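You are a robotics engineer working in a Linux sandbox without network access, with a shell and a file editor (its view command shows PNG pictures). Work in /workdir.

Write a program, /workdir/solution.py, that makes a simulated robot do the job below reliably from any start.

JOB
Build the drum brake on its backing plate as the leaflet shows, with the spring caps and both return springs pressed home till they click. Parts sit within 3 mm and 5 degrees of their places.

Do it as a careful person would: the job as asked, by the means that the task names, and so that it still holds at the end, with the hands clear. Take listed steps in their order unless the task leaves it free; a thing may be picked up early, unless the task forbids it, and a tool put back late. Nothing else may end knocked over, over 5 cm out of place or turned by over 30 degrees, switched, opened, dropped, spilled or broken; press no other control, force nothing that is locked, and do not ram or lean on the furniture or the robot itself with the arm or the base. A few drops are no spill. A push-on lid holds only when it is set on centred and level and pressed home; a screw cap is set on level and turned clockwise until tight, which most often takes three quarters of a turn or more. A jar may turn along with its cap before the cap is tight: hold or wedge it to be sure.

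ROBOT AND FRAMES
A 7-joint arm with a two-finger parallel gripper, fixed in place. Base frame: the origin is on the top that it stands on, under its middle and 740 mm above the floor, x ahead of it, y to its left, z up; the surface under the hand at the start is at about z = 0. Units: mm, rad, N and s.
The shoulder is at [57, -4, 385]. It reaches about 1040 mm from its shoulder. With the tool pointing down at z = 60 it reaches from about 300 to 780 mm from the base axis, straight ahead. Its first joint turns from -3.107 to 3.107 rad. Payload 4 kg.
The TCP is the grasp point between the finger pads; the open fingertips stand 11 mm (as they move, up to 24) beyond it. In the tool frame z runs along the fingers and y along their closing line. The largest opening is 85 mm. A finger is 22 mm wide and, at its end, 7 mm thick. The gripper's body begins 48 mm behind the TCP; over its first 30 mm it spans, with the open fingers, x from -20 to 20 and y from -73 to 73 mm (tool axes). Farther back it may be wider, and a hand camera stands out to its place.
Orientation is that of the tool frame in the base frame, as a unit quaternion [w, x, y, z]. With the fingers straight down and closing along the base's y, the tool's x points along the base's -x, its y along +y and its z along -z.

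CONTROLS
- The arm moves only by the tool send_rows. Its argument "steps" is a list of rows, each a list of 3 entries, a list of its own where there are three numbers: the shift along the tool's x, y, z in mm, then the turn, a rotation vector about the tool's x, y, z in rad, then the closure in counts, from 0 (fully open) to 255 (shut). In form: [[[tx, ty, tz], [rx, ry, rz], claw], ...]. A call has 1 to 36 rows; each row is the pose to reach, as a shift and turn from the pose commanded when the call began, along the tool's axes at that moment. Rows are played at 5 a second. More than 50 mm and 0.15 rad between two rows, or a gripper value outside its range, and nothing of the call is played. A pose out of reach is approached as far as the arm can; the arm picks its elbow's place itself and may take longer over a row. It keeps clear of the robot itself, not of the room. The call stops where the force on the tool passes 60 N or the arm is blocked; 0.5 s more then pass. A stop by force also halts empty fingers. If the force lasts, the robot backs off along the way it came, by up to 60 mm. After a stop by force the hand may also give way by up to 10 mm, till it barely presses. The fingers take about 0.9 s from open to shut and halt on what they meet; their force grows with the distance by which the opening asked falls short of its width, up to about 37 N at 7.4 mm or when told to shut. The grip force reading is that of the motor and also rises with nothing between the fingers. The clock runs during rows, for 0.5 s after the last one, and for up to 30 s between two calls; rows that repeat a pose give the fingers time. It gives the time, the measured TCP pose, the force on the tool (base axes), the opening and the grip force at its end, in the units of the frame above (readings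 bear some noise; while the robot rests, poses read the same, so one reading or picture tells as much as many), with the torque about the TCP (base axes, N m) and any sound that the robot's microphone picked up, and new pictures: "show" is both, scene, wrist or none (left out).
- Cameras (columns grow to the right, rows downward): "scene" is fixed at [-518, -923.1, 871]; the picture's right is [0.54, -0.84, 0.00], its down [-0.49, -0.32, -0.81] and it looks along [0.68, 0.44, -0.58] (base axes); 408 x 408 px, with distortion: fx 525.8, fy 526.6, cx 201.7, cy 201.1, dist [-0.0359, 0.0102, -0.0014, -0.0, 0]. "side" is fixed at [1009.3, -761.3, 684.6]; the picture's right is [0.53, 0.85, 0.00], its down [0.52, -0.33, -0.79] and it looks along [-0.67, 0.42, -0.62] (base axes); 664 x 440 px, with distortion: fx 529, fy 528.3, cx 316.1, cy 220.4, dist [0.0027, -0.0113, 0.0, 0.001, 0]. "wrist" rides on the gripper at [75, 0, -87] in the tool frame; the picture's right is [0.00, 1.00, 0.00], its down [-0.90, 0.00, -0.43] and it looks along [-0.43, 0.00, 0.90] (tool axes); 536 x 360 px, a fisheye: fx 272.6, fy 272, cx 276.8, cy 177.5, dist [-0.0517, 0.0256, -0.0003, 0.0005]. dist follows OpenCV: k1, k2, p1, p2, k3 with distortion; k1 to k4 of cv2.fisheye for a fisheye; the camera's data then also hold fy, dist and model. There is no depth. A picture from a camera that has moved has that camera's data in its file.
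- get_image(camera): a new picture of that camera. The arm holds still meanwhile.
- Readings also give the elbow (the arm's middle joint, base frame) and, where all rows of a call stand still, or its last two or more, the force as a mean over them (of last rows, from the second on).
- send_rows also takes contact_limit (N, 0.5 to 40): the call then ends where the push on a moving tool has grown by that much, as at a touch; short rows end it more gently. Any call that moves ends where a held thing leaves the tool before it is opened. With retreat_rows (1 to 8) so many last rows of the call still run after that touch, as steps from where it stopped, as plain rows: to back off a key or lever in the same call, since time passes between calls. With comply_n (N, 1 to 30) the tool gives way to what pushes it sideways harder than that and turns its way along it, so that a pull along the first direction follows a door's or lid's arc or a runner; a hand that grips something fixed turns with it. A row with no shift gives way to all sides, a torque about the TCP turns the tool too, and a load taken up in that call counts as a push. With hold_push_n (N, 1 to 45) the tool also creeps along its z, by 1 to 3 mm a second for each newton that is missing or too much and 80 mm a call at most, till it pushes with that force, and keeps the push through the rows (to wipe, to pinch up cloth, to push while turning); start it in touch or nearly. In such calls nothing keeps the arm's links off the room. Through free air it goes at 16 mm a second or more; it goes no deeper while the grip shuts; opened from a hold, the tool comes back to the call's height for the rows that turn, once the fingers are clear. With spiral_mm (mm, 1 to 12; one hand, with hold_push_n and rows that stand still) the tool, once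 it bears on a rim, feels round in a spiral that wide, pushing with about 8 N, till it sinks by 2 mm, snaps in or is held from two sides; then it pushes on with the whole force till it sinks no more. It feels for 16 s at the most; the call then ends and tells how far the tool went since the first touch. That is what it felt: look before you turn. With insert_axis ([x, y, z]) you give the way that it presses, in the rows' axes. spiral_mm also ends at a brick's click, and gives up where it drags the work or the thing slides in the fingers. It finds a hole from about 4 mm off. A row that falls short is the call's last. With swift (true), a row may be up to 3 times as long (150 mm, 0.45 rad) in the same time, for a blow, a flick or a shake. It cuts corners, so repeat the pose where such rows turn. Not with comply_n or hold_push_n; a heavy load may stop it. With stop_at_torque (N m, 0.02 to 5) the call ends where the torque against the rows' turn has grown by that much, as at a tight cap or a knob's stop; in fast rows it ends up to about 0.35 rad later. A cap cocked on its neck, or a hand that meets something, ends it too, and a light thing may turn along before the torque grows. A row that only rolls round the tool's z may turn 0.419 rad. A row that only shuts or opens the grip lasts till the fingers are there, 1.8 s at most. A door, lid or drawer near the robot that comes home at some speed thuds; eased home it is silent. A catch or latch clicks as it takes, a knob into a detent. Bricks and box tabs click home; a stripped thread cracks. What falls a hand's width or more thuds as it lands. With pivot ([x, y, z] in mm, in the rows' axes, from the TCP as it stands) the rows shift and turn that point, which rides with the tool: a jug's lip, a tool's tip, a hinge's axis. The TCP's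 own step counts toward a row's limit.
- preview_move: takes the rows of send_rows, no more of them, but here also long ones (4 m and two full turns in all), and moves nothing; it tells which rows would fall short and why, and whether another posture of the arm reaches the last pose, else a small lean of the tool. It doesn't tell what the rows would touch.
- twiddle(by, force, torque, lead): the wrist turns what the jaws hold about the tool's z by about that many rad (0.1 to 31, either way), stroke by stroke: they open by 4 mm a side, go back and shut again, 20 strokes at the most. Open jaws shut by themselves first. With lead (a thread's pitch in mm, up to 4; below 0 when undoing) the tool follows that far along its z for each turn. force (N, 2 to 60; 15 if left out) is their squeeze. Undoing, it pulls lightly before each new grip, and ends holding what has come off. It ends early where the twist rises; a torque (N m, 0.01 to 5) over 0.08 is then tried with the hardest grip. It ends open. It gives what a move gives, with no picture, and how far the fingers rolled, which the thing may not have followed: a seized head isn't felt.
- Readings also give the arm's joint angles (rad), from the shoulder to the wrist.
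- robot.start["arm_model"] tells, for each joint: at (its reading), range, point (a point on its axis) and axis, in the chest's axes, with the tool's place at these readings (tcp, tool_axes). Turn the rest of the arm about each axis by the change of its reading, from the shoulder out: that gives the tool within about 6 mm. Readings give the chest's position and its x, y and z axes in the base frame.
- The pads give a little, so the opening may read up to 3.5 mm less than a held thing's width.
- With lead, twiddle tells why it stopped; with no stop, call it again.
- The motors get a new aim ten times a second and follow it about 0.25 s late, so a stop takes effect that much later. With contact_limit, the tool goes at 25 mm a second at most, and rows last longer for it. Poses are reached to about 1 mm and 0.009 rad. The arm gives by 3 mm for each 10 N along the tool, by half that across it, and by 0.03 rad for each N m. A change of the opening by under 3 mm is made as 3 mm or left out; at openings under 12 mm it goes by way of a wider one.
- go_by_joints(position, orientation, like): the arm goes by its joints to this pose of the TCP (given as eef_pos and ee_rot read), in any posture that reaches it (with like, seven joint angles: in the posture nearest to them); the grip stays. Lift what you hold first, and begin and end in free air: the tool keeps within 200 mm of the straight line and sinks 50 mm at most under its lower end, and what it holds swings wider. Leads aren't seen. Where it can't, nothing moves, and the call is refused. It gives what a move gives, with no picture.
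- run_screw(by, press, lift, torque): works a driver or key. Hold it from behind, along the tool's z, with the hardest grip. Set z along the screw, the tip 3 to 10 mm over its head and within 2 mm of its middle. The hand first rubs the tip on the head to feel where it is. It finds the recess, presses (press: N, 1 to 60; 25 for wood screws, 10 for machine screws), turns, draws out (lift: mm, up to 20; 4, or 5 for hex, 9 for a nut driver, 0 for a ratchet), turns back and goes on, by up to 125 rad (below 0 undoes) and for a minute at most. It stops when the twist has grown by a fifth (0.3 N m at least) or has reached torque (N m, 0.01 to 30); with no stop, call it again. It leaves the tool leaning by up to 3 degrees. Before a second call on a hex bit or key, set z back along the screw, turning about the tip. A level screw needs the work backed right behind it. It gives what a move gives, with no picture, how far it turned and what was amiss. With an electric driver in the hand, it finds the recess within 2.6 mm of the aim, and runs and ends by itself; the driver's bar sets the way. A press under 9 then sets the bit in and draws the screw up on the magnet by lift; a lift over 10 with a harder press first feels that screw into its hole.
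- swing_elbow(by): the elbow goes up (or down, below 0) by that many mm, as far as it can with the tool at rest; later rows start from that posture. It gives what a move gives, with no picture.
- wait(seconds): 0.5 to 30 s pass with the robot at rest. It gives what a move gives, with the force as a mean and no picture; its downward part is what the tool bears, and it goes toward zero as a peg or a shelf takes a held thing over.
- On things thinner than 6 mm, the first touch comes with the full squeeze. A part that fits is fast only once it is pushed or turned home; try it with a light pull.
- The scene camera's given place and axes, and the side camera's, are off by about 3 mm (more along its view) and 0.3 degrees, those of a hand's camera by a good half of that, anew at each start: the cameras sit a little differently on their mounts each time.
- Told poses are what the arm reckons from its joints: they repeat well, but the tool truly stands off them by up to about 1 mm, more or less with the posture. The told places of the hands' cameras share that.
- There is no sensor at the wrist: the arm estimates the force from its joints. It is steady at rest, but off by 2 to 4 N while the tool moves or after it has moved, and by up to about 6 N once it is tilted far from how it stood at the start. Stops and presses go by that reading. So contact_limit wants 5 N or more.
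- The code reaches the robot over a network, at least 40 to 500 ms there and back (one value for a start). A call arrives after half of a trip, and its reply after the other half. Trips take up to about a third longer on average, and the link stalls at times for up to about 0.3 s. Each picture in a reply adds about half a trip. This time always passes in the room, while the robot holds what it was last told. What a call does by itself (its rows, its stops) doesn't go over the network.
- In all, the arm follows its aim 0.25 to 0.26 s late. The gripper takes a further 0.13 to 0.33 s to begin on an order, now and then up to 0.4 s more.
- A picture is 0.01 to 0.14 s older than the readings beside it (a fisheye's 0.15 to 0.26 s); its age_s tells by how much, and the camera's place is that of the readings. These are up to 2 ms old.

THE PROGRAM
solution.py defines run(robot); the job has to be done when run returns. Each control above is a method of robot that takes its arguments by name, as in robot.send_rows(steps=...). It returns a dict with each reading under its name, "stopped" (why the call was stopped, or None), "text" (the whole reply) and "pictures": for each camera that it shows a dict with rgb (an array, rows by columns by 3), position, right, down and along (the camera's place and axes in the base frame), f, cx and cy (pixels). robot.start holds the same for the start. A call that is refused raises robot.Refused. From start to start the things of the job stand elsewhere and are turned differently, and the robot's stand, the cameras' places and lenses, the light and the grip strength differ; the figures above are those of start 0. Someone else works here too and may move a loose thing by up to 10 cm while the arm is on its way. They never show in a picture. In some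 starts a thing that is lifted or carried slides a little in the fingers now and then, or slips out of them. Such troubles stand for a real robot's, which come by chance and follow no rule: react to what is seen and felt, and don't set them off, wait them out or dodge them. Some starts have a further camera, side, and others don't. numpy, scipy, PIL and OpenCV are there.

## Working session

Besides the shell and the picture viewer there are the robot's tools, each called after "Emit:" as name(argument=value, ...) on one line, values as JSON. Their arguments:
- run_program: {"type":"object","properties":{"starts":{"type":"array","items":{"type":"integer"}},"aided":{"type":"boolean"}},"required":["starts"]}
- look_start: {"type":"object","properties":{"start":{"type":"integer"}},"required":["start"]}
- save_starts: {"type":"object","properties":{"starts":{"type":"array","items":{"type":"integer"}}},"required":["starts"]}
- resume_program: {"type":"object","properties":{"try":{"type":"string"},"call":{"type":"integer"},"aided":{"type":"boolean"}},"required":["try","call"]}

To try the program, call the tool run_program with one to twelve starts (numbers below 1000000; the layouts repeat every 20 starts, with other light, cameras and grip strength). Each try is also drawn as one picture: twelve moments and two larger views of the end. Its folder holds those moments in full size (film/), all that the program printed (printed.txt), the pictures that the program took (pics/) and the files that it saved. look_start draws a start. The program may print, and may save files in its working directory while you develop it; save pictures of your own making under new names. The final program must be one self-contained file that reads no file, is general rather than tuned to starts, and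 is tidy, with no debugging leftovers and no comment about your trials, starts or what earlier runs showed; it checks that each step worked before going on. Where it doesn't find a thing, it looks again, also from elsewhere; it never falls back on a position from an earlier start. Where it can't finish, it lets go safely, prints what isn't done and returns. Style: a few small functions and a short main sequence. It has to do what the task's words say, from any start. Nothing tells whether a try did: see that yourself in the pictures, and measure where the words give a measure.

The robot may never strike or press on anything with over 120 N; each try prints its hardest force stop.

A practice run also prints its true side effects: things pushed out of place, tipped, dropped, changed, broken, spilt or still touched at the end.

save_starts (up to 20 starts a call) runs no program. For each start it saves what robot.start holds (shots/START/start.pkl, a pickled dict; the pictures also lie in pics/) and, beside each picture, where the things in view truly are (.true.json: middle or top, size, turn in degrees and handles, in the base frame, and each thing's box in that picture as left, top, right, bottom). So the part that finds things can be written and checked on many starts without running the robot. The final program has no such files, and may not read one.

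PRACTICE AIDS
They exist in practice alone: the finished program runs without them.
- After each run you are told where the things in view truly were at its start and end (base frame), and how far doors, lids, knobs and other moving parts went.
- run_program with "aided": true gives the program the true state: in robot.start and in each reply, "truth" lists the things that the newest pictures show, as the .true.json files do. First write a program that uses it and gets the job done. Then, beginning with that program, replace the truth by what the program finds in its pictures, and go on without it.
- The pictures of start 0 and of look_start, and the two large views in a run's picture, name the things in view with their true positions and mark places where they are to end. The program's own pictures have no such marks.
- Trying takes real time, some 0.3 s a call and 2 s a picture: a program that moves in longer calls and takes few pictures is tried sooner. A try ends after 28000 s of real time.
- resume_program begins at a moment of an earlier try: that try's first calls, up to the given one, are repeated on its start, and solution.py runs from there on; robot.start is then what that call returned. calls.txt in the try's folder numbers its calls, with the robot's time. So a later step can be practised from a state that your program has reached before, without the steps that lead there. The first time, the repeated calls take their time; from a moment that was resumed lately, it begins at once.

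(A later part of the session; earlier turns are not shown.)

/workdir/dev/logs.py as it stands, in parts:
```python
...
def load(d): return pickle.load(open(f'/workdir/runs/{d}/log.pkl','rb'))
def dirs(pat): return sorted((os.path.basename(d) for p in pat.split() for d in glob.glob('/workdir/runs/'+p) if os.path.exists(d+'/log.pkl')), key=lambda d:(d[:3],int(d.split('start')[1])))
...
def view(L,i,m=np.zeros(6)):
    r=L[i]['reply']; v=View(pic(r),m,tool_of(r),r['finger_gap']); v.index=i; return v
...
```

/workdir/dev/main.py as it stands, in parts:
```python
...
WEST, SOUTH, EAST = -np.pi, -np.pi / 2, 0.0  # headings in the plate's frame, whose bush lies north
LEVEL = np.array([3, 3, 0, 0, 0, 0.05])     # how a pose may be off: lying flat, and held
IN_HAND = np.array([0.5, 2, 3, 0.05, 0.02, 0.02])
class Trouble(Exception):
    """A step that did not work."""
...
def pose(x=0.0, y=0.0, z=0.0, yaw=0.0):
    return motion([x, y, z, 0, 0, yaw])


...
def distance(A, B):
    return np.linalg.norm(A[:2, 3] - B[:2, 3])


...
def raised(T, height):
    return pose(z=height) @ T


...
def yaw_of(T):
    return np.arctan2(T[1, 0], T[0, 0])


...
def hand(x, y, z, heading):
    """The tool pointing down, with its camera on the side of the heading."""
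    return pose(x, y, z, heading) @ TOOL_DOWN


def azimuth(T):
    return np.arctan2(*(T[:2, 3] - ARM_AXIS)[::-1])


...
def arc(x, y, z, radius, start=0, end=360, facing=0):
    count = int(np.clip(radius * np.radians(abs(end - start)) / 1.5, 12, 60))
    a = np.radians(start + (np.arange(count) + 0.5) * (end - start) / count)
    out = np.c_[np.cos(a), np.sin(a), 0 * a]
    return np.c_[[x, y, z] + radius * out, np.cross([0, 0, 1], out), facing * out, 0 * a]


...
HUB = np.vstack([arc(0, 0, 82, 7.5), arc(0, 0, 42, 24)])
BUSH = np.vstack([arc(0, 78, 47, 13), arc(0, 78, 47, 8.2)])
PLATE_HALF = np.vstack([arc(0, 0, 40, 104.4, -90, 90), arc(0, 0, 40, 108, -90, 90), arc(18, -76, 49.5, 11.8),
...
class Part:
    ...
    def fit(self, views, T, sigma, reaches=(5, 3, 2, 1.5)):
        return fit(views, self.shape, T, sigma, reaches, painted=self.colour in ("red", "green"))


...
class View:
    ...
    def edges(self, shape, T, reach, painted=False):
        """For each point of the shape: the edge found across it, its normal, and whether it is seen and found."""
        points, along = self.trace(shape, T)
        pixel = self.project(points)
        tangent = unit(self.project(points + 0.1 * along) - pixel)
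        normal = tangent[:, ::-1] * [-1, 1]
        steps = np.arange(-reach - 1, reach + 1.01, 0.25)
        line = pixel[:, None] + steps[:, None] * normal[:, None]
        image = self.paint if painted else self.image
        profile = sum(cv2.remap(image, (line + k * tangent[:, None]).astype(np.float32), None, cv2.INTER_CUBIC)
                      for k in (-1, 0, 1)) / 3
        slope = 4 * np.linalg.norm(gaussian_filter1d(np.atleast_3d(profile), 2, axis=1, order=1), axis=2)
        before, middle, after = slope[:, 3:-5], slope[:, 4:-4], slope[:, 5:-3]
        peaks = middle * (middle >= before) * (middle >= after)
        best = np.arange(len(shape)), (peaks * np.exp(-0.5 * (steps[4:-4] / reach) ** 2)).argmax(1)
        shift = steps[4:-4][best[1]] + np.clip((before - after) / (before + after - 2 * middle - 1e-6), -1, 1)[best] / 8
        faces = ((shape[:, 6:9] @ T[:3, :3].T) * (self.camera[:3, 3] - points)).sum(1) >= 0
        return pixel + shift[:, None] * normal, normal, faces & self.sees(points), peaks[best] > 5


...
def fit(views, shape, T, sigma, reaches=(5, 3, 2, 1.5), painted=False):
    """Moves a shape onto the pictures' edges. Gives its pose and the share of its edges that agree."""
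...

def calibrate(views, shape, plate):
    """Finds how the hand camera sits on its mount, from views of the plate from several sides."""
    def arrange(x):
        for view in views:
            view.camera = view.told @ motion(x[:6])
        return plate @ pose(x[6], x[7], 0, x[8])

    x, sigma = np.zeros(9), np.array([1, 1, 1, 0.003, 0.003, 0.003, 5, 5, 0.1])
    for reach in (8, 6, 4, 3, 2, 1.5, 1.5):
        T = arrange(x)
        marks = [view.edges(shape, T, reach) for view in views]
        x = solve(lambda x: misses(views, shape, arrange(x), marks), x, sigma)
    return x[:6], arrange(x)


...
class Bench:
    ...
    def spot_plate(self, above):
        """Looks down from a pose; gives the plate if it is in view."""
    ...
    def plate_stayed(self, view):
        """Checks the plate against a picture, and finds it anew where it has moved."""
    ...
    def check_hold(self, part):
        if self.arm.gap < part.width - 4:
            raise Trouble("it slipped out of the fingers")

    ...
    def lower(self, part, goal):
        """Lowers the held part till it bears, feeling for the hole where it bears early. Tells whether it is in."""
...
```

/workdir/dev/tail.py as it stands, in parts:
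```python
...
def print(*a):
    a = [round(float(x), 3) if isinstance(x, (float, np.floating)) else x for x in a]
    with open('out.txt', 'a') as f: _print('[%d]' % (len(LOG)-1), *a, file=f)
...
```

```bash
cd /workdir; sed -n 330,800p dev/main.py
```

```text
    """The likeliest places of a level face of one colour in a box of a frame, each with its contrast."""
    xs, ys = np.arange(*box[0], cell), np.arange(*box[1], cell)
    grid = apply(frame, np.stack(np.broadcast_arrays(xs, ys[:, None], face[0, 2]), -1))
    total, weights = np.zeros(grid.shape[:2]), 1e-20
    for view in views:
        seen = view.sees(grid)
        if seen.any():
            rgb = cv2.remap(view.picture["rgb"], view.project(grid).astype(np.float32), None, cv2.INTER_LINEAR)
            weight = seen / np.linalg.norm(grid - view.camera[:3, 3], axis=-1) ** 4
            total, weights = total + weight * likeness(rgb, seen, colour), weights + weight
    yaws = np.arange(0, 2 * np.pi / turns, min(0.2, 4 * cell / abs(face[:, :2]).max())) if turns else [0.0]
    scores = np.stack([cv2.filter2D((total / weights).astype(np.float32), -1, stencil(face, yaw, cell)) for yaw in yaws])
    best, places = scores.max(0), []
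    for _ in range(count):
        row, column = np.unravel_index(best.argmax(), best.shape)
        places.append((frame @ pose(xs[column], ys[row], 0, yaws[scores[:, row, column].argmax()]), best[row, column]))
        cv2.circle(best, (int(column), int(row)), 12, -1, -1)
    return places


# ---------------------------------------------------------------- the arm

class Arm:
    """The robot's moves in the base frame; `aim` is the commanded pose and `tool` the measured one."""

    def __init__(self, robot):
        self.robot, self.claw, self.clicks, self.mount, self.aim = robot, 0, 0, np.zeros(6), np.eye(4)
        self.note(robot.start)

    def note(self, reply, trust=1.0):
        w, x, y, z = reply["ee_rot"]
        self.tool = pose(*reply["eef_pos"])
        self.tool[:3, :3] = Rotation.from_quat([x, y, z, w]).as_matrix()
        self.aim = blend(self.aim, self.tool, trust)
        self.gap, self.push, self.stopped = reply["finger_gap"], reply["contact_force"][2], reply.get("stopped")
        self.clicks += any(sound in str(reply.get("heard")) for sound in ("snap", "click"))

    def move(self, goal, step=40.0, gap=None, hold=0, **options):
        """Goes straight to a pose, in rows of at most `step` mm."""
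        if gap is not None:
            self.claw = int(np.clip(round((85.2 - gap) / 0.334), 0, 255))
        twist = twist_between(self.aim, goal)
        count = max(np.linalg.norm(twist[:3]) / step, np.linalg.norm(twist[3:]) / 0.14)
        count = int(np.clip(np.ceil(count), 1, 36 - hold))
        rows = [[(twist[:3] * k / count).tolist(), (twist[3:] * k / count).tolist(), self.claw]
                for k in range(1, count + 1)]
        reply = self.robot.send_rows(steps=rows + rows[-1:] * hold, **options)
        self.aim = goal
        self.note(reply, 1.0 if reply["stopped"] or "hold_push_n" in options else 0.2)
        return reply

    def travel(self, goal):
        """Goes to a pose in free air with the elbow up."""
        x, y, z, w = Rotation.from_matrix(goal[:3, :3]).as_quat()
        like = [azimuth(goal), 0.7, 0, 1.7, 0, 0.8, wrap(yaw_of(goal) - azimuth(goal))]
        try:
            self.note(self.robot.go_by_joints(position=goal[:3, 3].tolist(), orientation=[w, x, y, z], like=like))
        except self.robot.Refused:
            self.move(goal)

    def rise(self, z=TRAVEL):
        if self.aim[2, 3] < z - 1:
            self.move(at_height(self.aim, z), step=20)

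    def set_fingers(self, gap):
        self.move(self.aim, gap=gap, hold=2)

    def look(self, goal=None, **options):
        reply = self.move(self.aim if goal is None else goal, hold=2, show="wrist", **options)
        return View(reply["pictures"]["wrist"], self.mount, self.tool, self.gap)


def tool_for(part, T):
    """The tool's pose for gripping a part that lies at T; far out it leans to reach."""
    tips = T @ hand(*part.grip)
    lean = np.clip((reach_of(tips) - 727) / 140, 0, 0.25)
    return tips @ pose(z=-4) @ motion([0, 0, 0, 0, lean, 0]) @ pose(z=4 - fingertip(part.width))


def handy(part, T, plate):
    """Of the poses in which the part looks the same, the one that suits the wrist."""
    if not part.turns:
        return pose(*T[:3, 3], yaw_of(plate))
    ways = [T @ pose(yaw=2 * np.pi * k / part.turns) for k in range(part.turns)]
    return min(ways, key=lambda way: abs(wrap(yaw_of(way) + part.grip[3] - azimuth(way) - 0.3)))


# ---------------------------------------------------------------- the job

class Bench:
    """What is known of the work, and the steps that are done to it."""

    def __init__(self, robot):
        self.arm, self.plate = Arm(robot), None
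        self.done, self.views, self.emptied = [], [], []

    def landmarks(self):
        """The edges by which the plate is known, given the shoes that cover it."""
        halves = [lifted(shoe.shape, 36) if shoe in self.done else bare
                  for shoe, bare in ((LEADING, mirrored(PLATE_HALF)), (TRAILING, PLATE_HALF))]
        return np.vstack([HUB, *halves] + ([] if self.done else [BUSH]))

    def spot_plate(self, above):
        """Looks down from a pose; gives the plate if it is in view."""
        self.arm.travel(above)
        view, shape = self.arm.look(), self.landmarks()
        (T, _), = search([view], at_height(above @ TOOL_DOWN, 0), ((-350, 200), (-350, 350)), PLATE_FACE, "grey", 0, 3, 1)
        T, _ = fit([view], arc(0, 0, 40, 106), T, LEVEL)
        T, score = max((fit([view], shape, T @ pose(yaw=yaw), LEVEL, (4, 2)) for yaw in np.arange(0, 6.28, 0.08)),
                       key=lambda result: result[1])
        print("plate", T[:3, 3], yaw_of(T), score)
        return T if score > 0.4 else None

    def find_plate(self):
        """Finds the plate from the fixed cameras, or else by looking round, and measures it from three sides."""
        arm = self.arm
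        arm.rise(OVERHEAD + 30)
        fixed = [View(picture) for name, picture in arm.robot.start["pictures"].items() if name != "wrist"]
        guesses = [T for T, _ in search(fixed, np.eye(4), ((-300, 900), (-850, 850)), PLATE_FACE, "grey", 0, 4, 3)]
        guesses += [pose(*ARM_AXIS, 0, yaw) @ pose(500) for yaw in (0, -0.9, 0.9, -1.8, 1.8)]
        for guess in (guess for guess in guesses if 300 < reach_of(guess) < 650):
            plate = self.spot_plate(hand(*guess[:2, 3], OVERHEAD, azimuth(guess)))
            if plate is None:
                continue
            views = []
            for z, heading in ((165, WEST), (125, SOUTH), (165, EAST)):
                arm.travel(plate @ hand(0, 0, z, heading))
                views.append(arm.look())
            mount, plate = calibrate(views, self.landmarks(), plate)
            print("mount", mount * [1, 1, 1, 1e3, 1e3, 1e3], plate[:3, 3], yaw_of(plate), fit(views, self.landmarks(), plate, LEVEL)[1])
            if fit(views, self.landmarks(), plate, LEVEL)[1] > 0.45:
                arm.mount, self.plate = mount, plate
                return
            arm.rise(OVERHEAD)
        raise Trouble("the backing plate was not found")

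    def plate_stayed(self, view):
        """Checks the plate against a picture, and finds it anew where it has moved."""
        plate, score = fit([view], self.landmarks(), self.plate, LEVEL, (3, 2, 1.5))
        print("  plate", twist_between(self.plate, plate), score)
        if score < 0.22:
            self.arm.rise()
            plate = self.spot_plate(self.plate @ hand(0, 0, 280, SOUTH))
            if plate is None:
                raise Trouble("the backing plate is out of sight")
        elif distance(plate, self.plate) < 1.5:
            return True
        self.plate = plate
        return False

    def survey(self, offset):
        """Takes pictures along the board."""
        self.arm.rise()
        self.views, self.emptied = [], []
        for x in (-250, 0, 250):
            self.arm.travel(self.plate @ hand(x, offset, 235, SOUTH))
            self.views.append(self.arm.look(gap=OPEN))

    def find(self, part):
        """The pose of a loose part; looks anew, also from elsewhere, where the pictures at hand don't show one."""
        for offset in (-10, -70, 30, None):
            places = search(self.views, raised(self.plate, part.rest), BOARD, part.face, part.colour, part.turns)
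            found = [(*part.fit(self.views, T, LEVEL), contrast) for T, contrast in places if contrast > 0.4]
            print("  found", [(np.round(T[:2, 3]).tolist(), round(float(a), 2), round(float(b), 2)) for T, a, b in found])
            found = [(score * contrast, T) for T, score, contrast in found if score > 0.5
                     and distance(T @ pose(*part.grip[:2]), self.plate) > 112
                     and all(distance(T, empty) > 15 for empty in self.emptied)]
            if found:
                return handy(part, max(found, key=lambda item: item[0])[1], self.plate)
            if offset is not None:
                self.survey(offset)
        raise Trouble("it was not found")

    def approach(self, part, T, swing):
        """Brings the open fingers round the part, as long as the pictures show it lying still; gives its pose."""
        arm, shift = self.arm, np.inf
        arm.travel(at_height(tool_for(part, T @ swing), TRAVEL))
        for _ in range(5):
            view = arm.look(raised(tool_for(part, T @ swing), 45), gap=part.width + 12)
            seen, score = part.fit([view], T, LEVEL)
            shift, T = distance(seen, T), handy(part, seen, self.plate)
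            print("  seen", T[:3, 3], yaw_of(T), score, shift)
            if score < 0.5:
                raise Trouble("it is no longer where it lay")
            if shift < 1.2:
                break
        goal = tool_for(part, T @ swing)
        seen, score = part.fit([arm.look(goal, step=4, contact_limit=10)], T, LEVEL)
        print("  at", seen[:3, 3], score, arm.tool[2, 3] - goal[2, 3])
        if score < 0.35 or distance(seen, T) > 2 or arm.tool[2, 3] > goal[2, 3] + 2.5:
            raise Trouble("the fingers did not get round it")
        return handy(part, blend(T, seen, 0.5), self.plate)

    def pick(self, part, T, swing):
        """Lifts the part; gives its pose in the tool's frame."""
        arm = self.arm
        T = self.approach(part, T, swing)
        arm.set_fingers(0)
        print("  gap", arm.gap)
        if abs(arm.gap - part.width) > 2.5:
            arm.set_fingers(part.width + 12)
            raise Trouble("the grip is not right")
        held = np.linalg.inv(arm.tool) @ T
        held[1, 3] -= (held @ swing @ pose(*part.grip[:3]))[1, 3]
        self.emptied.append(T)
        arm.move(raised(arm.aim, 20), step=5)
        arm.rise()
        return held

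    def check_hold(self, part):
        if self.arm.gap < part.width - 4:
            raise Trouble("it slipped out of the fingers")

    def regauge(self, part, view, held):
        """A shoe's pose in the fingers, where it may have slid. Small parts are left to the sense of touch."""
        if part.turns != 1:
            return held
        T, score = max((part.fit([view], raised(view.tool @ held, -drop), IN_HAND) for drop in (0, 4, 8)),
                       key=lambda result: result[1])
        print("  in hand", twist_between(view.tool @ held, T), score)
        return np.linalg.inv(view.tool) @ T if score > 0.5 else held

    def lower(self, part, goal):
        """Lowers the held part till it bears, feeling for the hole where it bears early. Tells whether it is in."""
        arm = self.arm
        arm.move(raised(goal, part.entry + 6), step=5)
        arm.move(raised(goal, -4), step=1, contact_limit=8)
        self.check_hold(part)
        print("  touch", arm.tool[:3, 3] - goal[:3, 3], arm.push)
        if arm.tool[2, 3] - goal[2, 3] > (4.5 if part.clicks else 2):
            arm.move(arm.aim, hold=3, hold_push_n=12, spiral_mm=4)
            self.check_hold(part)
            print("  spiral", arm.tool[:3, 3] - goal[:3, 3], arm.clicks)
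        return arm.tool[2, 3] - goal[2, 3] < max(0.65 * part.entry, 8.5)

    def press(self, floor):
        """Pushes down step by step till it clicks, gets hard or reaches a height, and eases off."""
        arm = self.arm
        while not arm.clicks and arm.push < 32 and arm.tool[2, 3] > floor and arm.aim[2, 3] > floor - 14:
            arm.move(raised(arm.aim, -2), step=1, hold=1)
            print("  press", arm.tool[2, 3] - floor, arm.push, arm.clicks)
        arm.move(raised(arm.aim, 0.3 * max(arm.push, 0)))

    def release(self, part):
        self.arm.set_fingers(part.width + 7)
        self.arm.move(raised(self.arm.aim, 25), step=8)

    def place(self, part, spot, held):
        """Carries the part to its spot on the plate and sets it in; tells whether it went in."""
        arm = self.arm
        for _ in range(4):
            self.check_hold(part)
            goal = self.plate @ pose(*spot) @ np.linalg.inv(held)
            arm.move(at_height(goal, TRAVEL))
            self.check_hold(part)
            view = arm.look(raised(goal, part.entry + 10), step=5, contact_limit=10)
            self.check_hold(part)
            held, arm.clicks = self.regauge(part, view, held), 0
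            goal = self.plate @ pose(*spot) @ np.linalg.inv(held)
            if self.plate_stayed(view) and self.lower(part, goal):
                if part.clicks:
                    self.press(goal[2, 3] - 4)
                self.release(part)
                return True
            arm.move(raised(arm.aim, 20), step=5)
            arm.rise()
        return False

    def put_back(self, part, T, held):
        goal = T @ np.linalg.inv(held)
        self.arm.move(at_height(goal, TRAVEL))
        self.lower(part, goal)
        self.release(part)

    def press_home(self, part, seat):
        """Presses a part that has not clicked with the shut fingertips."""
        top = seat @ hand(0, -np.sign(part.turns) * 4, part.height + fingertip(0), part.grip[3])
        self.arm.move(raised(top, 25), gap=0, hold=4)
        self.arm.move(raised(top, -2), step=1, contact_limit=8)
        self.press(top[2, 3] - 3)
        self.arm.move(raised(top, 25), step=8)

    def sits(self, part, seat):
        """Looks whether the part is on its seat."""
        view = self.arm.look(raised(tool_for(part, seat), 55), gap=OPEN)
        seen, score = part.fit([view], seat, LEVEL)
        print("  placed", twist_between(seat, seen), score)
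        return score > 0.35 and distance(seen, seat) < 2.8

    def install(self, part, spot):
        """One step of the leaflet, tried anew as long as there is hope."""
        for attempt in range(6):
            T = self.find(part)
            try:
                held = self.pick(part, T, pose(yaw=(0, 0, 0.35, -0.35)[attempt % 4] * (part.turns == 1)))
                if not self.place(part, spot, held):
                    self.put_back(part, T, held)
                    raise Trouble("it did not go in")
                seat = self.plate @ pose(*spot)
                if not self.sits(part, seat):
                    raise Trouble("it is not on its seat")
                break
            except Trouble as trouble:
                print(f"{part.name}: {trouble}; looking again")
                self.views = []
        else:
            raise Trouble("it could not be fitted")
        for _ in range(2):
            if part.clicks and not self.arm.clicks:
                self.press_home(part, seat)
        if part.clicks and not self.arm.clicks:
            print(f"{part.name}: pressed hard, but no click was heard")
        self.arm.rise()
        self.done.append(part)


def run(robot):
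    bench = Bench(robot)
    try:
        bench.find_plate()
        for part, spot in STEPS:
            print("==", part.name)
            bench.install(part, spot)
    except (Trouble, robot.Refused) as trouble:
        print(f"Stopped: {trouble}. Not fitted:", ", ".join(part.name for part, _ in STEPS[len(bench.done):]))
    bench.arm.rise(200)
    bench.arm.set_fingers(OPEN)
```

```bash
cd /workdir; cat dev/tail.py; cat dev/logs.py; cat dev/geo.py; cat dev/t5.py
```

```text
import pickle, sys, time as _time
np.set_printoptions(precision=2, suppress=True, linewidth=160)
LOG, TRUTH, START = [], {}, {}
_print = print
def print(*a):
    a = [round(float(x), 3) if isinstance(x, (float, np.floating)) else x for x in a]
    with open('out.txt', 'a') as f: _print('[%d]' % (len(LOG)-1), *a, file=f)
def _pack(r):
    r = dict(r)
    if r.get('pictures'):
        r['pictures'] = {k: {**p, 'rgb': cv2.imencode('.png', p['rgb'])[1].tobytes()} for k, p in r['pictures'].items()}
    return r
class Spy:
    def __init__(s, robot):
        s.robot = robot; s.start = robot.start; s.Refused = robot.Refused; s.n = 0
        LOG.append(dict(call='start', args={}, reply=_pack(robot.start), where=[], part=None))
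        for t in robot.start.get('truth', []):
            TRUTH.setdefault(t['name'], []).append(t); START.setdefault(t['name'], []).append(t)
    def __getattr__(s, name):
        def call(**kw):
            f = sys._getframe(1); where = []; part = None
            while f and f.f_code.co_name != 'run':
                where.append('%s:%d' % (f.f_code.co_name, f.f_lineno)); part = f.f_locals.get('part', part); f = f.f_back
            r = getattr(s.robot, name)(**kw)
            LOG.append(dict(call=name, args=kw, reply=_pack(r), where=where, part=getattr(part, 'name', None)))
            if r.get('heard') and r['heard'] != 'snap': print('   HEARD', r['heard'])
            if r.get('stopped') and 'changed by as much' not in r['stopped']: print('   STOP', where, r['stopped'][:110])
            return r
        return call
FITS = []
_View_init = View.__init__
def _init(self, *a, **k):
    _View_init(self, *a, **k); self.index = len(LOG) - 1
View.__init__ = _init
_fit = fit
def fit(views, shape, T, *a, **k):
    out = _fit(views, shape, T, *a, **k)
    if sys._getframe(1).f_code.co_name != '<genexpr>': FITS.append(dict(views=[(v.index, v.camera) for v in views], shape=shape, T0=T, T=out[0], score=out[1], where=sys._getframe(2 if sys._getframe(1).f_code.co_name == 'fit' else 1).f_code.co_name))
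    return out
_run = run
def run(robot):
    t0 = _time.time(); c0 = _time.process_time()
    try:
        spy = Spy(robot); _run(spy); spy.get_image(camera='wrist')
    finally:
        pickle.dump((LOG, FITS), open('log.pkl', 'wb')); print('calls', len(LOG), 'real', _time.time() - t0, 'cpu', _time.process_time() - c0)
import sys, glob, pickle, os; sys.path.insert(0,'/workdir/dev')
import numpy as np, cv2
import main as M
from main import *
import geo
np.set_printoptions(precision=2, suppress=True, linewidth=170)
def tool_of(r):
    w,x,y,z=r['ee_rot']; T=pose(*r['eef_pos']); T[:3,:3]=Rotation.from_quat([x,y,z,w]).as_matrix(); return T
def load(d): return pickle.load(open(f'/workdir/runs/{d}/log.pkl','rb'))
def dirs(pat): return sorted((os.path.basename(d) for p in pat.split() for d in glob.glob('/workdir/runs/'+p) if os.path.exists(d+'/log.pkl')), key=lambda d:(d[:3],int(d.split('start')[1])))
def pic(r, cam='wrist'):
    p=dict(r['pictures'][cam]); p['rgb']=cv2.imdecode(np.frombuffer(p['rgb'],np.uint8),1); return p
def mount_of(L,F):
    i,cam=F[-1]['views'][0]; return twist_between(View(pic(L[i]['reply'])).told,cam)
def view(L,i,m=np.zeros(6)):
    r=L[i]['reply']; v=View(pic(r),m,tool_of(r),r['finger_gap']); v.index=i; return v
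def draw(v,shape,T,size=300,half=None,paint=False,gain=1,text=''):
    pts,_=v.trace(shape,T); u=v.project(pts); seen=v.edges(shape,T,2)[2]; u0=np.round((u.min(0)+u.max(0))/2)
    h=half or int(max((u.max(0)-u.min(0)).max()/2+12,30)); s=size/(2*h+1)
    src=np.clip(v.paint+110,0,255).astype(np.uint8)[...,None].repeat(3,2) if paint else np.clip(v.picture['rgb']*float(gain),0,255).astype(np.uint8)
    im=cv2.resize(cv2.getRectSubPix(src,(2*h+1,2*h+1),tuple(map(float,u0))),(size,size),interpolation=cv2.INTER_CUBIC)
    for q,k in zip((u-u0+h+.5)*s-.5,seen):
        if k: cv2.circle(im,(int(q[0]*16),int(q[1]*16)),14,(255,0,255),-1,cv2.LINE_AA,4)
    cv2.putText(im,text,(2,12),0,.4,(255,255,0),1)
    return im
TN={"leading shoe": "leading brakeshoe", "trailing shoe": "trailing brakeshoe"}
def truth_pose(part,t):
    T=pose(*t['centre'][:2],t['foot_top_z'][0],np.radians(t['yaw']))
    return T @ pose(-np.sign(part.grip[0]) * 52.6, -2.5) if part.turns == 1 else T
PARTS={p.name:p for p,_ in STEPS}
def plate_of(d):
    L,F=load(d); t=[t for t in L[0]['reply'].get('truth',[]) if t['name']=='brake cam']
    A=abs(t[0]['yaw'])<1 if t else L[-1]['reply']['eef_pos'][1]<0
    return pose(370,-345) if A else pose(395,320,0,np.pi/2)
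PLATE=np.vstack([HUB,BUSH,paired(PLATE_HALF)]); FLAT=LEVEL
import numpy as np, cv2, pickle
from scipy.spatial.transform import Rotation as Rot
def rot_of(q): return Rot.from_quat([q[1], q[2], q[3], q[0]]).as_matrix()
def project(pic, P):
    A = np.array([pic['right'], pic['down'], pic['along']], float)
    c = (np.asarray(P, float) - pic['position']) @ A.T
    k = pic['dist']
    if pic['model'] == 'fisheye':
        r = np.hypot(c[..., 0], c[..., 1]) + 1e-9; t = np.arctan2(r, c[..., 2]); t2 = t*t
        s = t*(1 + t2*(k[0] + t2*(k[1] + t2*(k[2] + t2*k[3]))))/r
        x, y = c[..., 0]*s, c[..., 1]*s
    else:
        a, b = c[..., 0]/c[..., 2], c[..., 1]/c[..., 2]; r2 = a*a + b*b
        s = 1 + r2*(k[0] + r2*(k[1] + r2*k[4]))
        x = a*s + 2*k[2]*a*b + k[3]*(r2 + 2*a*a); y = b*s + k[2]*(r2 + 2*b*b) + 2*k[3]*a*b
    return np.stack([pic['cx'] + pic['f']*x, pic['cy'] + pic['fy']*y], -1)
def ortho(pic, c, z, half, res):
    n = int(half/res); g = np.arange(-n, n+1)*res
    X, Y = np.meshgrid(c[0]+g, c[1]-g)
    uv = project(pic, np.stack([X, Y, np.full_like(X, z)], -1)).astype(np.float32)
    return cv2.remap(pic['rgb'], uv[..., 0], uv[..., 1], cv2.INTER_CUBIC)
def tile(ims, cols):
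    h=max(i.shape[0] for i in ims); w=max(i.shape[1] for i in ims)
    ims=[cv2.copyMakeBorder(i,0,h-i.shape[0],0,w-i.shape[1],0) for i in ims]
    while len(ims)%cols: ims.append(np.zeros_like(ims[0]))
    return np.vstack([np.hstack(ims[i:i+cols]) for i in range(0,len(ims),cols)])
def save(f, rgb): cv2.imwrite(f, np.ascontiguousarray(rgb[..., ::-1]))
def crop(pic, P, half, s, rot=True):
    u, v = np.round(project(pic, P)).astype(int)
    im = cv2.getRectSubPix(pic['rgb'], (2*half[0]+1, 2*half[1]+1), (float(u), float(v)))
    im = cv2.resize(im, None, fx=s, fy=s, interpolation=cv2.INTER_CUBIC)
    return im[::-1, ::-1].copy() if rot else im
def gridded(pic, c, z, half, res, step=10, gain=1.0):
    im = np.clip(ortho(pic, c, z, half, res)*float(gain),0,255).astype(np.uint8); n = int(half/res)
    o = im.copy()
    for g in np.arange(-(half//step)*step, half+1, step):
        k = int(round(n + g/res))
        cv2.line(o, (k, 0), (k, 2*n), (0, 255, 255), 1); cv2.line(o, (0, k), (2*n, k), (0, 255, 255), 1)
    im = cv2.addWeighted(im, .75, o, .25, 0)
    for g in np.arange(-(half//step)*step, half+1, step):
        k = int(round(n + g/res))
        cv2.putText(im, '%d' % g, (k-8, 10), 0, .35, (255, 255, 0)); cv2.putText(im, '%d' % -g, (0, k+3), 0, .35, (255, 255, 0))
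    return im
def vplane(pic, c, z0, z1, half, res, d=None, gain=1.0):
    c=np.array([c[0],c[1],0.]); 
    if d is None:
        v=c[:2]-pic['position'][:2]; d=np.array([v[1],-v[0],0]); d/=np.linalg.norm(d)
    xs=np.arange(-half,half+1e-6,res); zs=np.arange(z1,z0-1e-6,-res); X,Z=np.meshgrid(xs,zs)
    P=c+X[...,None]*np.array(d)+Z[...,None]*[0,0,1]
    uv=project(pic,P).astype(np.float32); im=cv2.remap(pic['rgb'],uv[...,0],uv[...,1],cv2.INTER_CUBIC)
    im=np.clip(im*float(gain),0,255).astype(np.uint8); o=im.copy()
    for x in np.arange(-(half//5)*5,half+1,5):
        k=int(round((x+half)/res)); cv2.line(o,(k,0),(k,9999),(0,255,255))
    for z in np.arange(np.ceil(z0/5)*5,z1+1,5):
        k=int(round((z1-z)/res)); cv2.line(o,(0,k),(9999,k),(0,255,255))
    im=cv2.addWeighted(im,.75,o,.25,0)
    for x in np.arange(-(half//5)*5,half+1,5): cv2.putText(im,'%d'%x,(int((x+half)/res)-8,10),0,.35,(255,255,0))
    for z in np.arange(np.ceil(z0/5)*5,z1+1,5): cv2.putText(im,'%d'%z,(0,int((z1-z)/res)+3),0,.35,(255,255,0))
    return im
from logs import *
import time
class FakeArm:
    def __init__(s,v): s.v=v
    def travel(s,g): pass
    def look(s): return s.v
for d in dirs('007* 008*')[:6]:
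    L,F=load(d)
    idx=[i for i,e in enumerate(L) if e['reply'].get('pictures') and any('find_plate' in w for w in e['where'])]
    b=Bench.__new__(Bench); b.done=[]
    for k in (idx[0],idx[4]):
        v=view(L,k); b.arm=FakeArm(v); t=time.time(); b.spot_plate(v.tool)
    b.done=[CAM,LEADING,TRAILING]; v=view(L,len(L)-1); b.arm=FakeArm(v); b.spot_plate(v.tool); print(time.time()-t)
```

View /workdir/start0/pics/000_side.png

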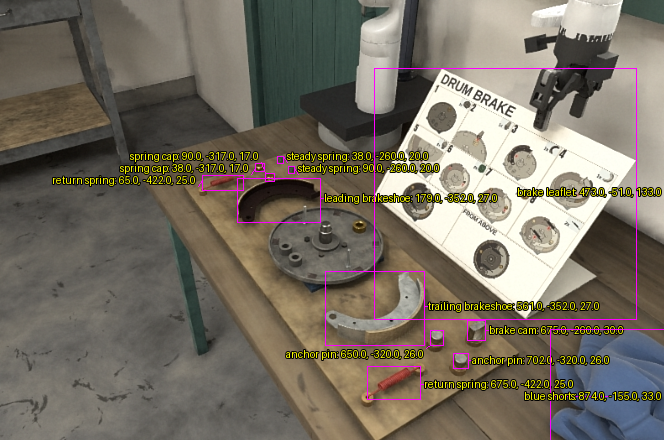

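```bash
cd /workdir; ls runs; ls runs/008_start2 | head -20; ls pics | head -50; nproc
```

```text
002_start0
003_start9
004_start9
005_start9
006_start9
007_start0
007_start1
008_start10
008_start11
008_start12
008_start2
008_start3
008_start4
008_start5
008_start6
008_start7
008_start8
calls.txt
film
film.png
log.pkl
out.txt
pics
printed.txt
solution.py
a0.png
a1.png
a2.png
a3.png
leaf0.png
sc.png
scenes.png
sd.png
sides.png
wrists.png
2
```

```bash
cd /workdir/dev; python - <<'EOF'
s=open('main.py').read()
s=s.replace('''        T, _ = fit([view], arc(0, 0, 40, 106), T, LEVEL)
        T, score = max((fit([view], shape, T @ pose(yaw=yaw), LEVEL, (4, 2)) for yaw in np.arange(0, 6.28, 0.08)),
                       key=lambda result: result[1])
''','''        T, _ = best(fit([view], PLATE_ROUND, T @ pose(x, y), LEVEL) for x in (-8, 0, 8) for y in (-8, 0, 8))
        T, score = best(fit([view], shape, T @ pose(yaw=yaw), LEVEL, (4, 2)) for yaw in np.arange(0, 6.28, 0.08))
''')
s=s.replace('''BUSH = np''','''PLATE_ROUND = np.vstack([HUB, arc(0, 0, 40, 108), arc(0, 0, 40, 104.4)])
BUSH = np''')
s=s.replace('''def calibrate(views''','''def best(results):
    return max(results, key=lambda result: result[1])


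def calibrate(views''')
s=s.replace('''        best = np.arange(len(shape)), (peaks * np.exp(-0.5 * (steps[4:-4] / reach) ** 2)).argmax(1)
        shift = steps[4:-4][best[1]] + np.clip((before - after) / (before + after - 2 * middle - 1e-6), -1, 1)[best] / 8
''','''        top = np.arange(len(shape)), (peaks * np.exp(-0.5 * (steps[4:-4] / reach) ** 2)).argmax(1)
        shift = steps[4:-4][top[1]] + np.clip((before - after) / (before + after - 2 * middle - 1e-6), -1, 1)[top] / 8
''').replace('peaks[best] > 5','peaks[top] > 5')
s=s.replace('''    best, places = scores.max(0), []
    for _ in range(count):
        row, column = np.unravel_index(best.argmax(), best.shape)
        places.append((frame @ pose(xs[column], ys[row], 0, yaws[scores[:, row, column].argmax()]), best[row, column]))
        cv2.circle(best, (int(column), int(row)), 12, -1, -1)
''','''    top, places = scores.max(0), []
    for _ in range(count):
        row, column = np.unravel_index(top.argmax(), top.shape)
        places.append((frame @ pose(xs[column], ys[row], 0, yaws[scores[:, row, column].argmax()]), top[row, column]))
        cv2.circle(top, (int(column), int(row)), 12, -1, -1)
''')
s=s.replace('''        T, score = max((part.fit([view], raised(view.tool @ held, -drop), IN_HAND) for drop in (0, 4, 8)),
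                       key=lambda result: result[1])
''','''        T, score = best(part.fit([view], raised(view.tool @ held, -drop), IN_HAND) for drop in (0, 4, 8))
''')
s=s.replace('''            found = [(score * contrast, T) for T, score, contrast in found if score > 0.5''','''            found = [(T, score * contrast) for T, score, contrast in found if score > 0.5''')
s=s.replace('''max(found, key=lambda item: item[0])[1]''','''best(found)[0]''')
open('main.py','w').write(s)
EOF
sed -i 's/\[:6\]:/:/' t5.py; python t5.py
```

```text
plate [ 370.44 -346.68   -0.  ] -0.005609638895010828 0.8699186991869918
plate [ 369.75 -347.14   -0.02] 7.917656545445849e-05 0.5544715447154471
plate [ 370.38 -344.98   -0.06] -0.44945485892754555 0.318739054290718
8.62417459487915
plate [395.53 321.64   0.  ] 1.5679527347795053 0.8699186991869918
plate [48.22 13.23  1.27] -0.794650810159696 0.26582278481012656
plate [395.23 321.44  -0.08] 1.5669129783713442 0.4763572679509632
8.041907787322998
plate [394.73 318.59   0.  ] 1.5708837686645651 0.7723577235772358
plate [394.76 319.28  -0.  ] 1.5712662072815107 0.6292682926829268
plate [394.42 318.71  -0.12] 1.6160966240697134 0.5411558669001751
7.603210687637329
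plate [396.11 321.8   -0.01] 1.5677830461722588 0.5869918699186992
plate [41.45 10.95 -0.71] -0.7507504049565251 0.27450980392156865
plate [395.51 321.49   0.04] -0.525150840642073 0.32299270072992703
8.051820755004883
plate [ 369.24 -344.64    0.  ] 0.0018974047421960166 0.8422764227642277
plate [ 367.63 -343.63   -0.36] -0.0002612605417848932 0.6666666666666666
plate [ 369.15 -344.79   -0.03] -0.004559895986004789 0.5604203152364273
9.169006824493408
plate [397.35 321.28  -0.01] 1.572537805313536 0.7252032520325203
plate [46.75  8.5  -1.52] -2.211042392800712 0.32075471698113206
plate [396.96 321.77  -0.04] 1.5782837296547636 0.38528896672504376
9.173388481140137
plate [ 370.34 -344.97   -0.  ] -0.0014182236424351228 0.8292682926829268
plate [ 367.36 -344.69    1.05] 0.0015174156666033349 0.47479674796747967
plate [ 370.14 -344.95   -0.03] -0.04394382723829418 0.46760070052539404
9.448804140090942
plate [ 368.84 -343.88    0.01] -0.0010768405683607915 0.6016260162601627
plate [ 369.65 -344.48    0.71] 0.01886071636069357 0.5479674796747968
plate [ 369.71 -343.83   -0.08] -2.5410069125369072 0.30286738351254483
10.692387819290161
plate [398.36 320.13  -0.01] 1.5657757462816084 0.7463414634146341
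plate [46.81 11.58 -0.  ] -0.770295961861294 0.2807570977917981
plate [397.59 320.35   0.05] 1.588881668109917 0.4973730297723292
9.553099632263184
plate [ 368.25 -346.48    0.01] 0.0011185343770782857 0.8861788617886179
plate [ 365.5  -346.31   -0.  ] 0.0037065710141805266 0.5235772357723577
plate [ 368.18 -346.22   -0.09] -3.1180436884258547 0.37478108581436076
8.907498598098755
plate [ 369.67 -345.72    0.  ] -0.004218077060601132 0.8910569105691057
plate [ 367.47 -347.06    1.06] -0.0009002934679457132 0.4861788617886179
plate [ 370.09 -345.83   -0.06] -0.054361920149870034 0.6392294220665499
9.110494136810303
plate [ 370.75 -346.3    -0.  ] -0.0032716036078023177 0.8894308943089431
plate [ 365.32 -347.66    1.05] 0.030358428195806805 0.5219512195121951
plate [ 371.34 -346.12   -0.09] 3.1335431992215597 0.3467600700525394
8.654395341873169
```

```bash
cd /workdir/dev; python - <<'EOF'
from logs import *
import collections
names=collections.Counter()
for d in dirs('007* 008*'):
    L,F=load(d)
    for e in L:
        for t in e['reply'].get('truth',[]): names[t['name']]+=1
print(names)
print(L[0]['reply']['truth'][0])
print(L[0]['reply'].keys())
EOF
cat ../runs/008_start2/printed.txt | head; head -c 1500 ../runs/008_start2/calls.txt; tail -3 ../runs/008_start2/calls.txt
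```

```text
Counter({'anchor pin': 4954, 'steady spring': 4954, 'spring cap': 4954, 'return spring': 4954, 'brake cam': 2477, 'leading brakeshoe': 2477, 'trailing brakeshoe': 2477, 'backing plate': 2474, 'brake board': 2472, 'brake leaflet': 2208, 'caliper board': 770, 'blue shorts': 489, 'scrap tray': 213, 'brake lining': 120, 'lining board': 59, 'bare brakeshoe': 25, 'soap': 19})
{'name': 'brake cam', 'centre': [675.0, -260.0, 30.0], 'size': [22.0, 26.0, 37.0], 'yaw': 0.0, 'tilt': 0, 'foot_top_z': [12.0, 49.0]}
dict_keys(['stopped', 'text', 'time', 'eef_pos', 'ee_rot', 'contact_force', 'torque', 'finger_gap', 'gripper_force', 'joint angles', 'elbow', 'chest position', 'chest axes', 'truth', 'pictures', 'arm_model'])
1 1.3 s send_rows
2 9.5 s go_by_joints
3 10.7 s send_rows
4 16.0 s go_by_joints
5 17.0 s send_rows
6 21.9 s go_by_joints
7 22.9 s send_rows
8 28.5 s go_by_joints
9 29.5 s send_rows
10 34.4 s go_by_joints
11 35.4 s send_rows
12 39.6 s go_by_joints
13 40.6 s send_rows
14 42.9 s send_rows
15 44.3 s go_by_joints
16 45.5 s send_rows
17 48.4 s send_rows
18 49.4 s send_rows
19 51.4 s send_rows
20 53.0 s send_rows
21 54.2 s send_rows
22 57.3 s send_rows
23 58.9 s send_rows
24 64.4 s send_rows
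25 66.8 s send_rows
26 68.0 s send_rows
27 69.0 s send_rows
28 70.0 s send_rows
29 71.8 s send_rows
30 75.2 s go_by_joints
31 76.4 s send_rows
32 79.0 s send_rows
33 80.0 s send_rows
34 82.0 s send_rows
35 83.6 s send_rows
36 85.1 s send_rows
37 86.5 s send_rows
38 88.0 s send_rows
39 89.2 s send_rows
40 97.1 s send_rows
41 98.8 s send_rows
42 100.0 s send_rows
43 101.0 s send_rows
44 102.1 s send_rows
45 103.7 s send_rows
46 107.0 s go_by_joints
47 108.2 s send_rows
48 109.3 s send_rows
49 112.1 s send_rows
50 113.1 s send_rows
51 115.1 s send_rows
52 116.5 s send_rows
53 117.9 s send_rows
54 119.4 s send_rows
55 120.9 s send_rows
56 122.2 s send_rows
57 130.2 s send_rows
58 131.8 s send_rows
59 133.0 s send_rows
60 134.0 s send_rows
61 135.0 s send_rows
62 136.8 s send_rows
63 141.1 s go_by_joints
64 142.3 s send_rows
65 144.9 s send_rows
66 146.1 s send_rows
67 148.0 s send_rows
68 149.7 s send_rows
69 151.0 s send_rows
70 153.4 s send_rows
71 155.1 s send_rows
72 161.4 s send_rows
73 163.0 s198 399.5 s send_rows
199 402.4 s go_by_joints
200 403.4 s send_rows
```

```bash
cd /workdir/dev; python - <<'EOF'
from logs import *
for d in dirs('007* 008*')[:4]:
    L,F=load(d)
    P=[(i,t['centre'],t['yaw']) for i,e in enumerate(L) for t in e['reply'].get('truth',[]) if t['name']=='backing plate']
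    last=None
    for p in P:
        if p[1:]!=last: print(d,p); last=p[1:]
print([t for t in L[50]['reply']['truth'] if t['name']=='backing plate'])
EOF
```

```text
007_start0 (2, [370.0, -345.0, 47.0], 0.0)
007_start1 (0, [395.0, 320.0, 47.0], 90.0)
008_start2 (0, [395.0, 320.0, 47.0], 90.0)
008_start3 (0, [395.0, 320.0, 47.0], 90.0)
[{'name': 'backing plate', 'centre': [395.0, 320.0, 47.0], 'size': [216.0, 216.0, 70.0], 'yaw': 90.0, 'tilt': 0, 'foot_top_z': [12.0, 82.0]}]
```

```bash
cd /workdir/dev; python - <<'EOF'
s=open('main.py').read()
s=s.replace('''    def spot_plate(self, above):
        """Looks down from a pose; gives the plate if it is in view."""''','''    def spot_plate(self, above, yaws):
        """Looks down from a pose; gives the plate if it is in view, turned by about one of the yaws."""''')
s=s.replace('''        T, score = best(fit([view], shape, T @ pose(yaw=yaw), LEVEL, (4, 2)) for yaw in np.arange(0, 6.28, 0.08))
''','''        T, score = best(fit([view], shape, pose(*T[:2, 3], 0, yaw), LEVEL, (4, 2)) for yaw in yaws)
''')
s=s.replace('''OVERHEAD, azimuth(guess)))''','''OVERHEAD, azimuth(guess)), np.arange(0, 6.28, 0.08))''')
s=s.replace('''            plate = self.spot_plate(self.plate @ hand(0, 0, 280, SOUTH))
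            if plate is None:
                raise Trouble("the backing plate is out of sight")
        elif distance(plate, self.plate) < 1.5:
            return True
        self.plate = plate
        return False
''','''            plate = self.spot_plate(self.plate @ hand(0, 0, 230, SOUTH), yaw_of(self.plate) + np.arange(-0.3, 0.3, 0.06))
        if plate is not None and distance(plate, self.plate) > 1.5:
            self.plate = plate
            return False
        return score >= 0.22
''')
s=s.replace('''        for _ in range(4):
            self.check_hold(part)
            goal''','''        for attempt in range(4):
            self.check_hold(part)
            goal''')
s=s.replace('''if self.plate_stayed(view) and self.lower(part, goal):''','''if (attempt > 1 or self.plate_stayed(view)) and self.lower(part, goal):''')
open('main.py','w').write(s)
EOF
cd ..; cat dev/main.py dev/tail.py > solution.py; python -c "import solution"
```

```text
(no output)
```

Emit:
run_program(starts=[9,13,14], aided=true)

```text
start 9: the program ran to its end; ended at 474 s after 199 calls; force stops 0; side effects: none; picture: runs/009_start9/film.png
truly, at the start (base frame, mm): brake cam middle [675.0, -260.0, 30.0], turned 0.0 degrees; leading brakeshoe middle [179.0, -352.0, 27.0], turned 0.0 degrees; anchor pin middle [650.0, -320.0, 26.0], turned 0.0 degrees; steady spring middle [90.0, -260.0, 20.0], turned 0.0 degrees; trailing brakeshoe middle [560.0, -353.0, 27.0], turned 0.0 degrees; anchor pin middle [702.0, -320.0, 26.0], turned 0.0 degrees; steady spring middle [38.0, -260.0, 20.0], turned 0.0 degrees; spring cap middle [90.0, -317.0, 17.0], turned 0.0 degrees; return spring middle [65.0, -422.0, 25.0], turned 90.0 degrees; spring cap middle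 [38.0, -317.0, 17.0], turned 0.0 degrees; return spring middle [675.0, -422.0, 25.0], turned 90.0 degrees; backing plate middle [370.0, -345.0, 47.0], turned 0.0 degrees; brake board middle [370.0, -355.0, 12.0], turned 0.0 degrees; brake leaflet middle [445.0, -57.0, 133.0], turned -8.0 degrees
truly, at the end (base frame, mm): brake cam middle [371.0, -267.0, 53.0], turned 0.0 degrees; leading brakeshoe middle [318.0, -343.0, 51.0], turned 0.0 degrees; anchor pin middle [388.0, -422.0, 50.0], turned 0.0 degrees; steady spring middle [446.0, -346.0, 61.0], turned 0.0 degrees; trailing brakeshoe middle [423.0, -343.0, 51.0], turned 0.0 degrees; anchor pin middle [352.0, -422.0, 50.0], turned 0.0 degrees; steady spring middle [296.0, -346.0, 61.0], turned 0.0 degrees; spring cap middle [445.0, -346.0, 74.0], turned 0.0 degrees; return spring middle [370.0, -292.0, 54.0], turned 0.0 degrees; spring cap middle [295.0, -346.0, 74.0], turned 0.0 degrees; return spring middle [370.0, -400.0, 54.0], turned 0.0 degrees; backing plate middle [370.0, -346.0, 47.0], turned 0.0 degrees; brake board middle [370.0, -355.0, 12.0], turned 0.0 degrees; brake leaflet middle [445.0, -57.0, 133.0], turned -8.0 degrees

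start 13: the program ran to its end; ended at 250 s after 96 calls; force stops 0; side effects: none; picture: runs/009_start13/film.png
truly, at the start (base frame, mm): brake cam middle [310.0, 625.0, 30.0], turned 90.0 degrees; leading brakeshoe middle [402.0, 129.0, 27.0], turned 90.0 degrees; anchor pin middle [370.0, 600.0, 26.0], turned 90.0 degrees; steady spring middle [310.0, 40.0, 20.0], turned 90.0 degrees; trailing brakeshoe middle [403.0, 511.0, 27.0], turned 90.0 degrees; anchor pin middle [370.0, 652.0, 26.0], turned 90.0 degrees; steady spring middle [310.0, -12.0, 20.0], turned 90.0 degrees; spring cap middle [367.0, 40.0, 17.0], turned 90.0 degrees; return spring middle [472.0, 15.0, 25.0], turned 180.0 degrees; spring cap middle [367.0, -12.0, 17.0], turned 90.0 degrees; return spring middle [472.0, 625.0, 25.0], turned 180.0 degrees; backing plate middle [395.0, 320.0, 47.0], turned 90.0 degrees; brake board middle [405.0, 320.0, 12.0], turned 90.0 degrees
truly, at the end (base frame, mm): brake cam middle [317.0, 320.0, 53.0], turned 89.0 degrees; leading brakeshoe middle [393.0, 267.0, 51.0], turned 90.0 degrees; anchor pin middle [370.0, 600.0, 26.0], turned 90.0 degrees; steady spring middle [310.0, 40.0, 20.0], turned 90.0 degrees; trailing brakeshoe middle [392.0, 373.0, 51.0], turned 86.0 degrees; anchor pin middle [370.0, 652.0, 26.0], turned 90.0 degrees; steady spring middle [310.0, -12.0, 20.0], turned 90.0 degrees; spring cap middle [367.0, 40.0, 17.0], turned 90.0 degrees; return spring middle [472.0, 15.0, 25.0], turned 180.0 degrees; spring cap middle [367.0, -12.0, 17.0], turned 90.0 degrees; return spring middle [472.0, 625.0, 25.0], turned 180.0 degrees; backing plate middle [395.0, 320.0, 47.0], turned 90.0 degrees; brake board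 middle [405.0, 320.0, 12.0], turned 90.0 degrees; brake leaflet middle [103.0, 361.0, 133.0], turned 92.0 degrees; blue shorts middle [205.0, 824.0, 33.0], its own corners (two of the hem, then the upper outer ends) [[213.0, 876.0, 1.0], [96.0, 871.0, 1.0], [82.0, 763.0, 3.0], [231.0, 736.0, 3.0]], the middle of its top edge [127.0, 808.0, 1.0], 18% lying open

start 14: the program ran to its end; ended at 359 s after 147 calls; force stops 0; side effects: none; picture: runs/009_start14/film.png
truly, at the start (base frame, mm): brake cam middle [675.0, -260.0, 30.0], turned 0.0 degrees; leading brakeshoe middle [179.0, -352.0, 27.0], turned 0.0 degrees; anchor pin middle [650.0, -320.0, 26.0], turned 0.0 degrees; steady spring middle [90.0, -260.0, 20.0], turned 0.0 degrees; trailing brakeshoe middle [560.0, -353.0, 27.0], turned 0.0 degrees; anchor pin middle [702.0, -320.0, 26.0], turned 0.0 degrees; steady spring middle [38.0, -260.0, 20.0], turned 0.0 degrees; spring cap middle [90.0, -317.0, 17.0], turned 0.0 degrees; return spring middle [65.0, -422.0, 25.0], turned 90.0 degrees; spring cap middle [38.0, -317.0, 17.0], turned 0.0 degrees; return spring middle [675.0, -422.0, 25.0], turned 90.0 degrees; backing plate middle [370.0, -345.0, 47.0], turned 0.0 degrees
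truly, at the end (base frame, mm): brake cam middle [370.0, -267.0, 53.0], turned 0.0 degrees; leading brakeshoe middle [318.0, -343.0, 51.0], turned 0.0 degrees; anchor pin middle [352.0, -421.0, 50.0], turned 0.0 degrees; steady spring middle [439.0, -392.0, 60.0], turned -89.0 degrees; trailing brakeshoe middle [423.0, -342.0, 51.0], turned 0.0 degrees; anchor pin middle [388.0, -421.0, 50.0], turned -10.0 degrees; steady spring middle [296.0, -344.0, 61.0], turned -13.0 degrees; spring cap middle [90.0, -317.0, 17.0], turned 0.0 degrees; return spring middle [65.0, -422.0, 25.0], turned 90.0 degrees; spring cap middle [38.0, -317.0, 17.0], turned 0.0 degrees; return spring middle [675.0, -422.0, 25.0], turned 90.0 degrees; brake leaflet middle [463.0, -80.0, 133.0], turned 6.0 degrees; backing plate middle [370.0, -345.0, 47.0], turned 0.0 degrees; brake board middle [370.0, -355.0, 12.0], turned 0.0 degrees; blue shorts middle [874.0, -155.0, 33.0], its own corners (two of the hem, then the upper outer ends) [[926.0, -164.0, 1.0], [921.0, -46.0, 1.0], [813.0, -32.0, 3.0], [786.0, -181.0, 3.0]], the middle of its top edge [858.0, -77.0, 1.0], 18% lying open
```

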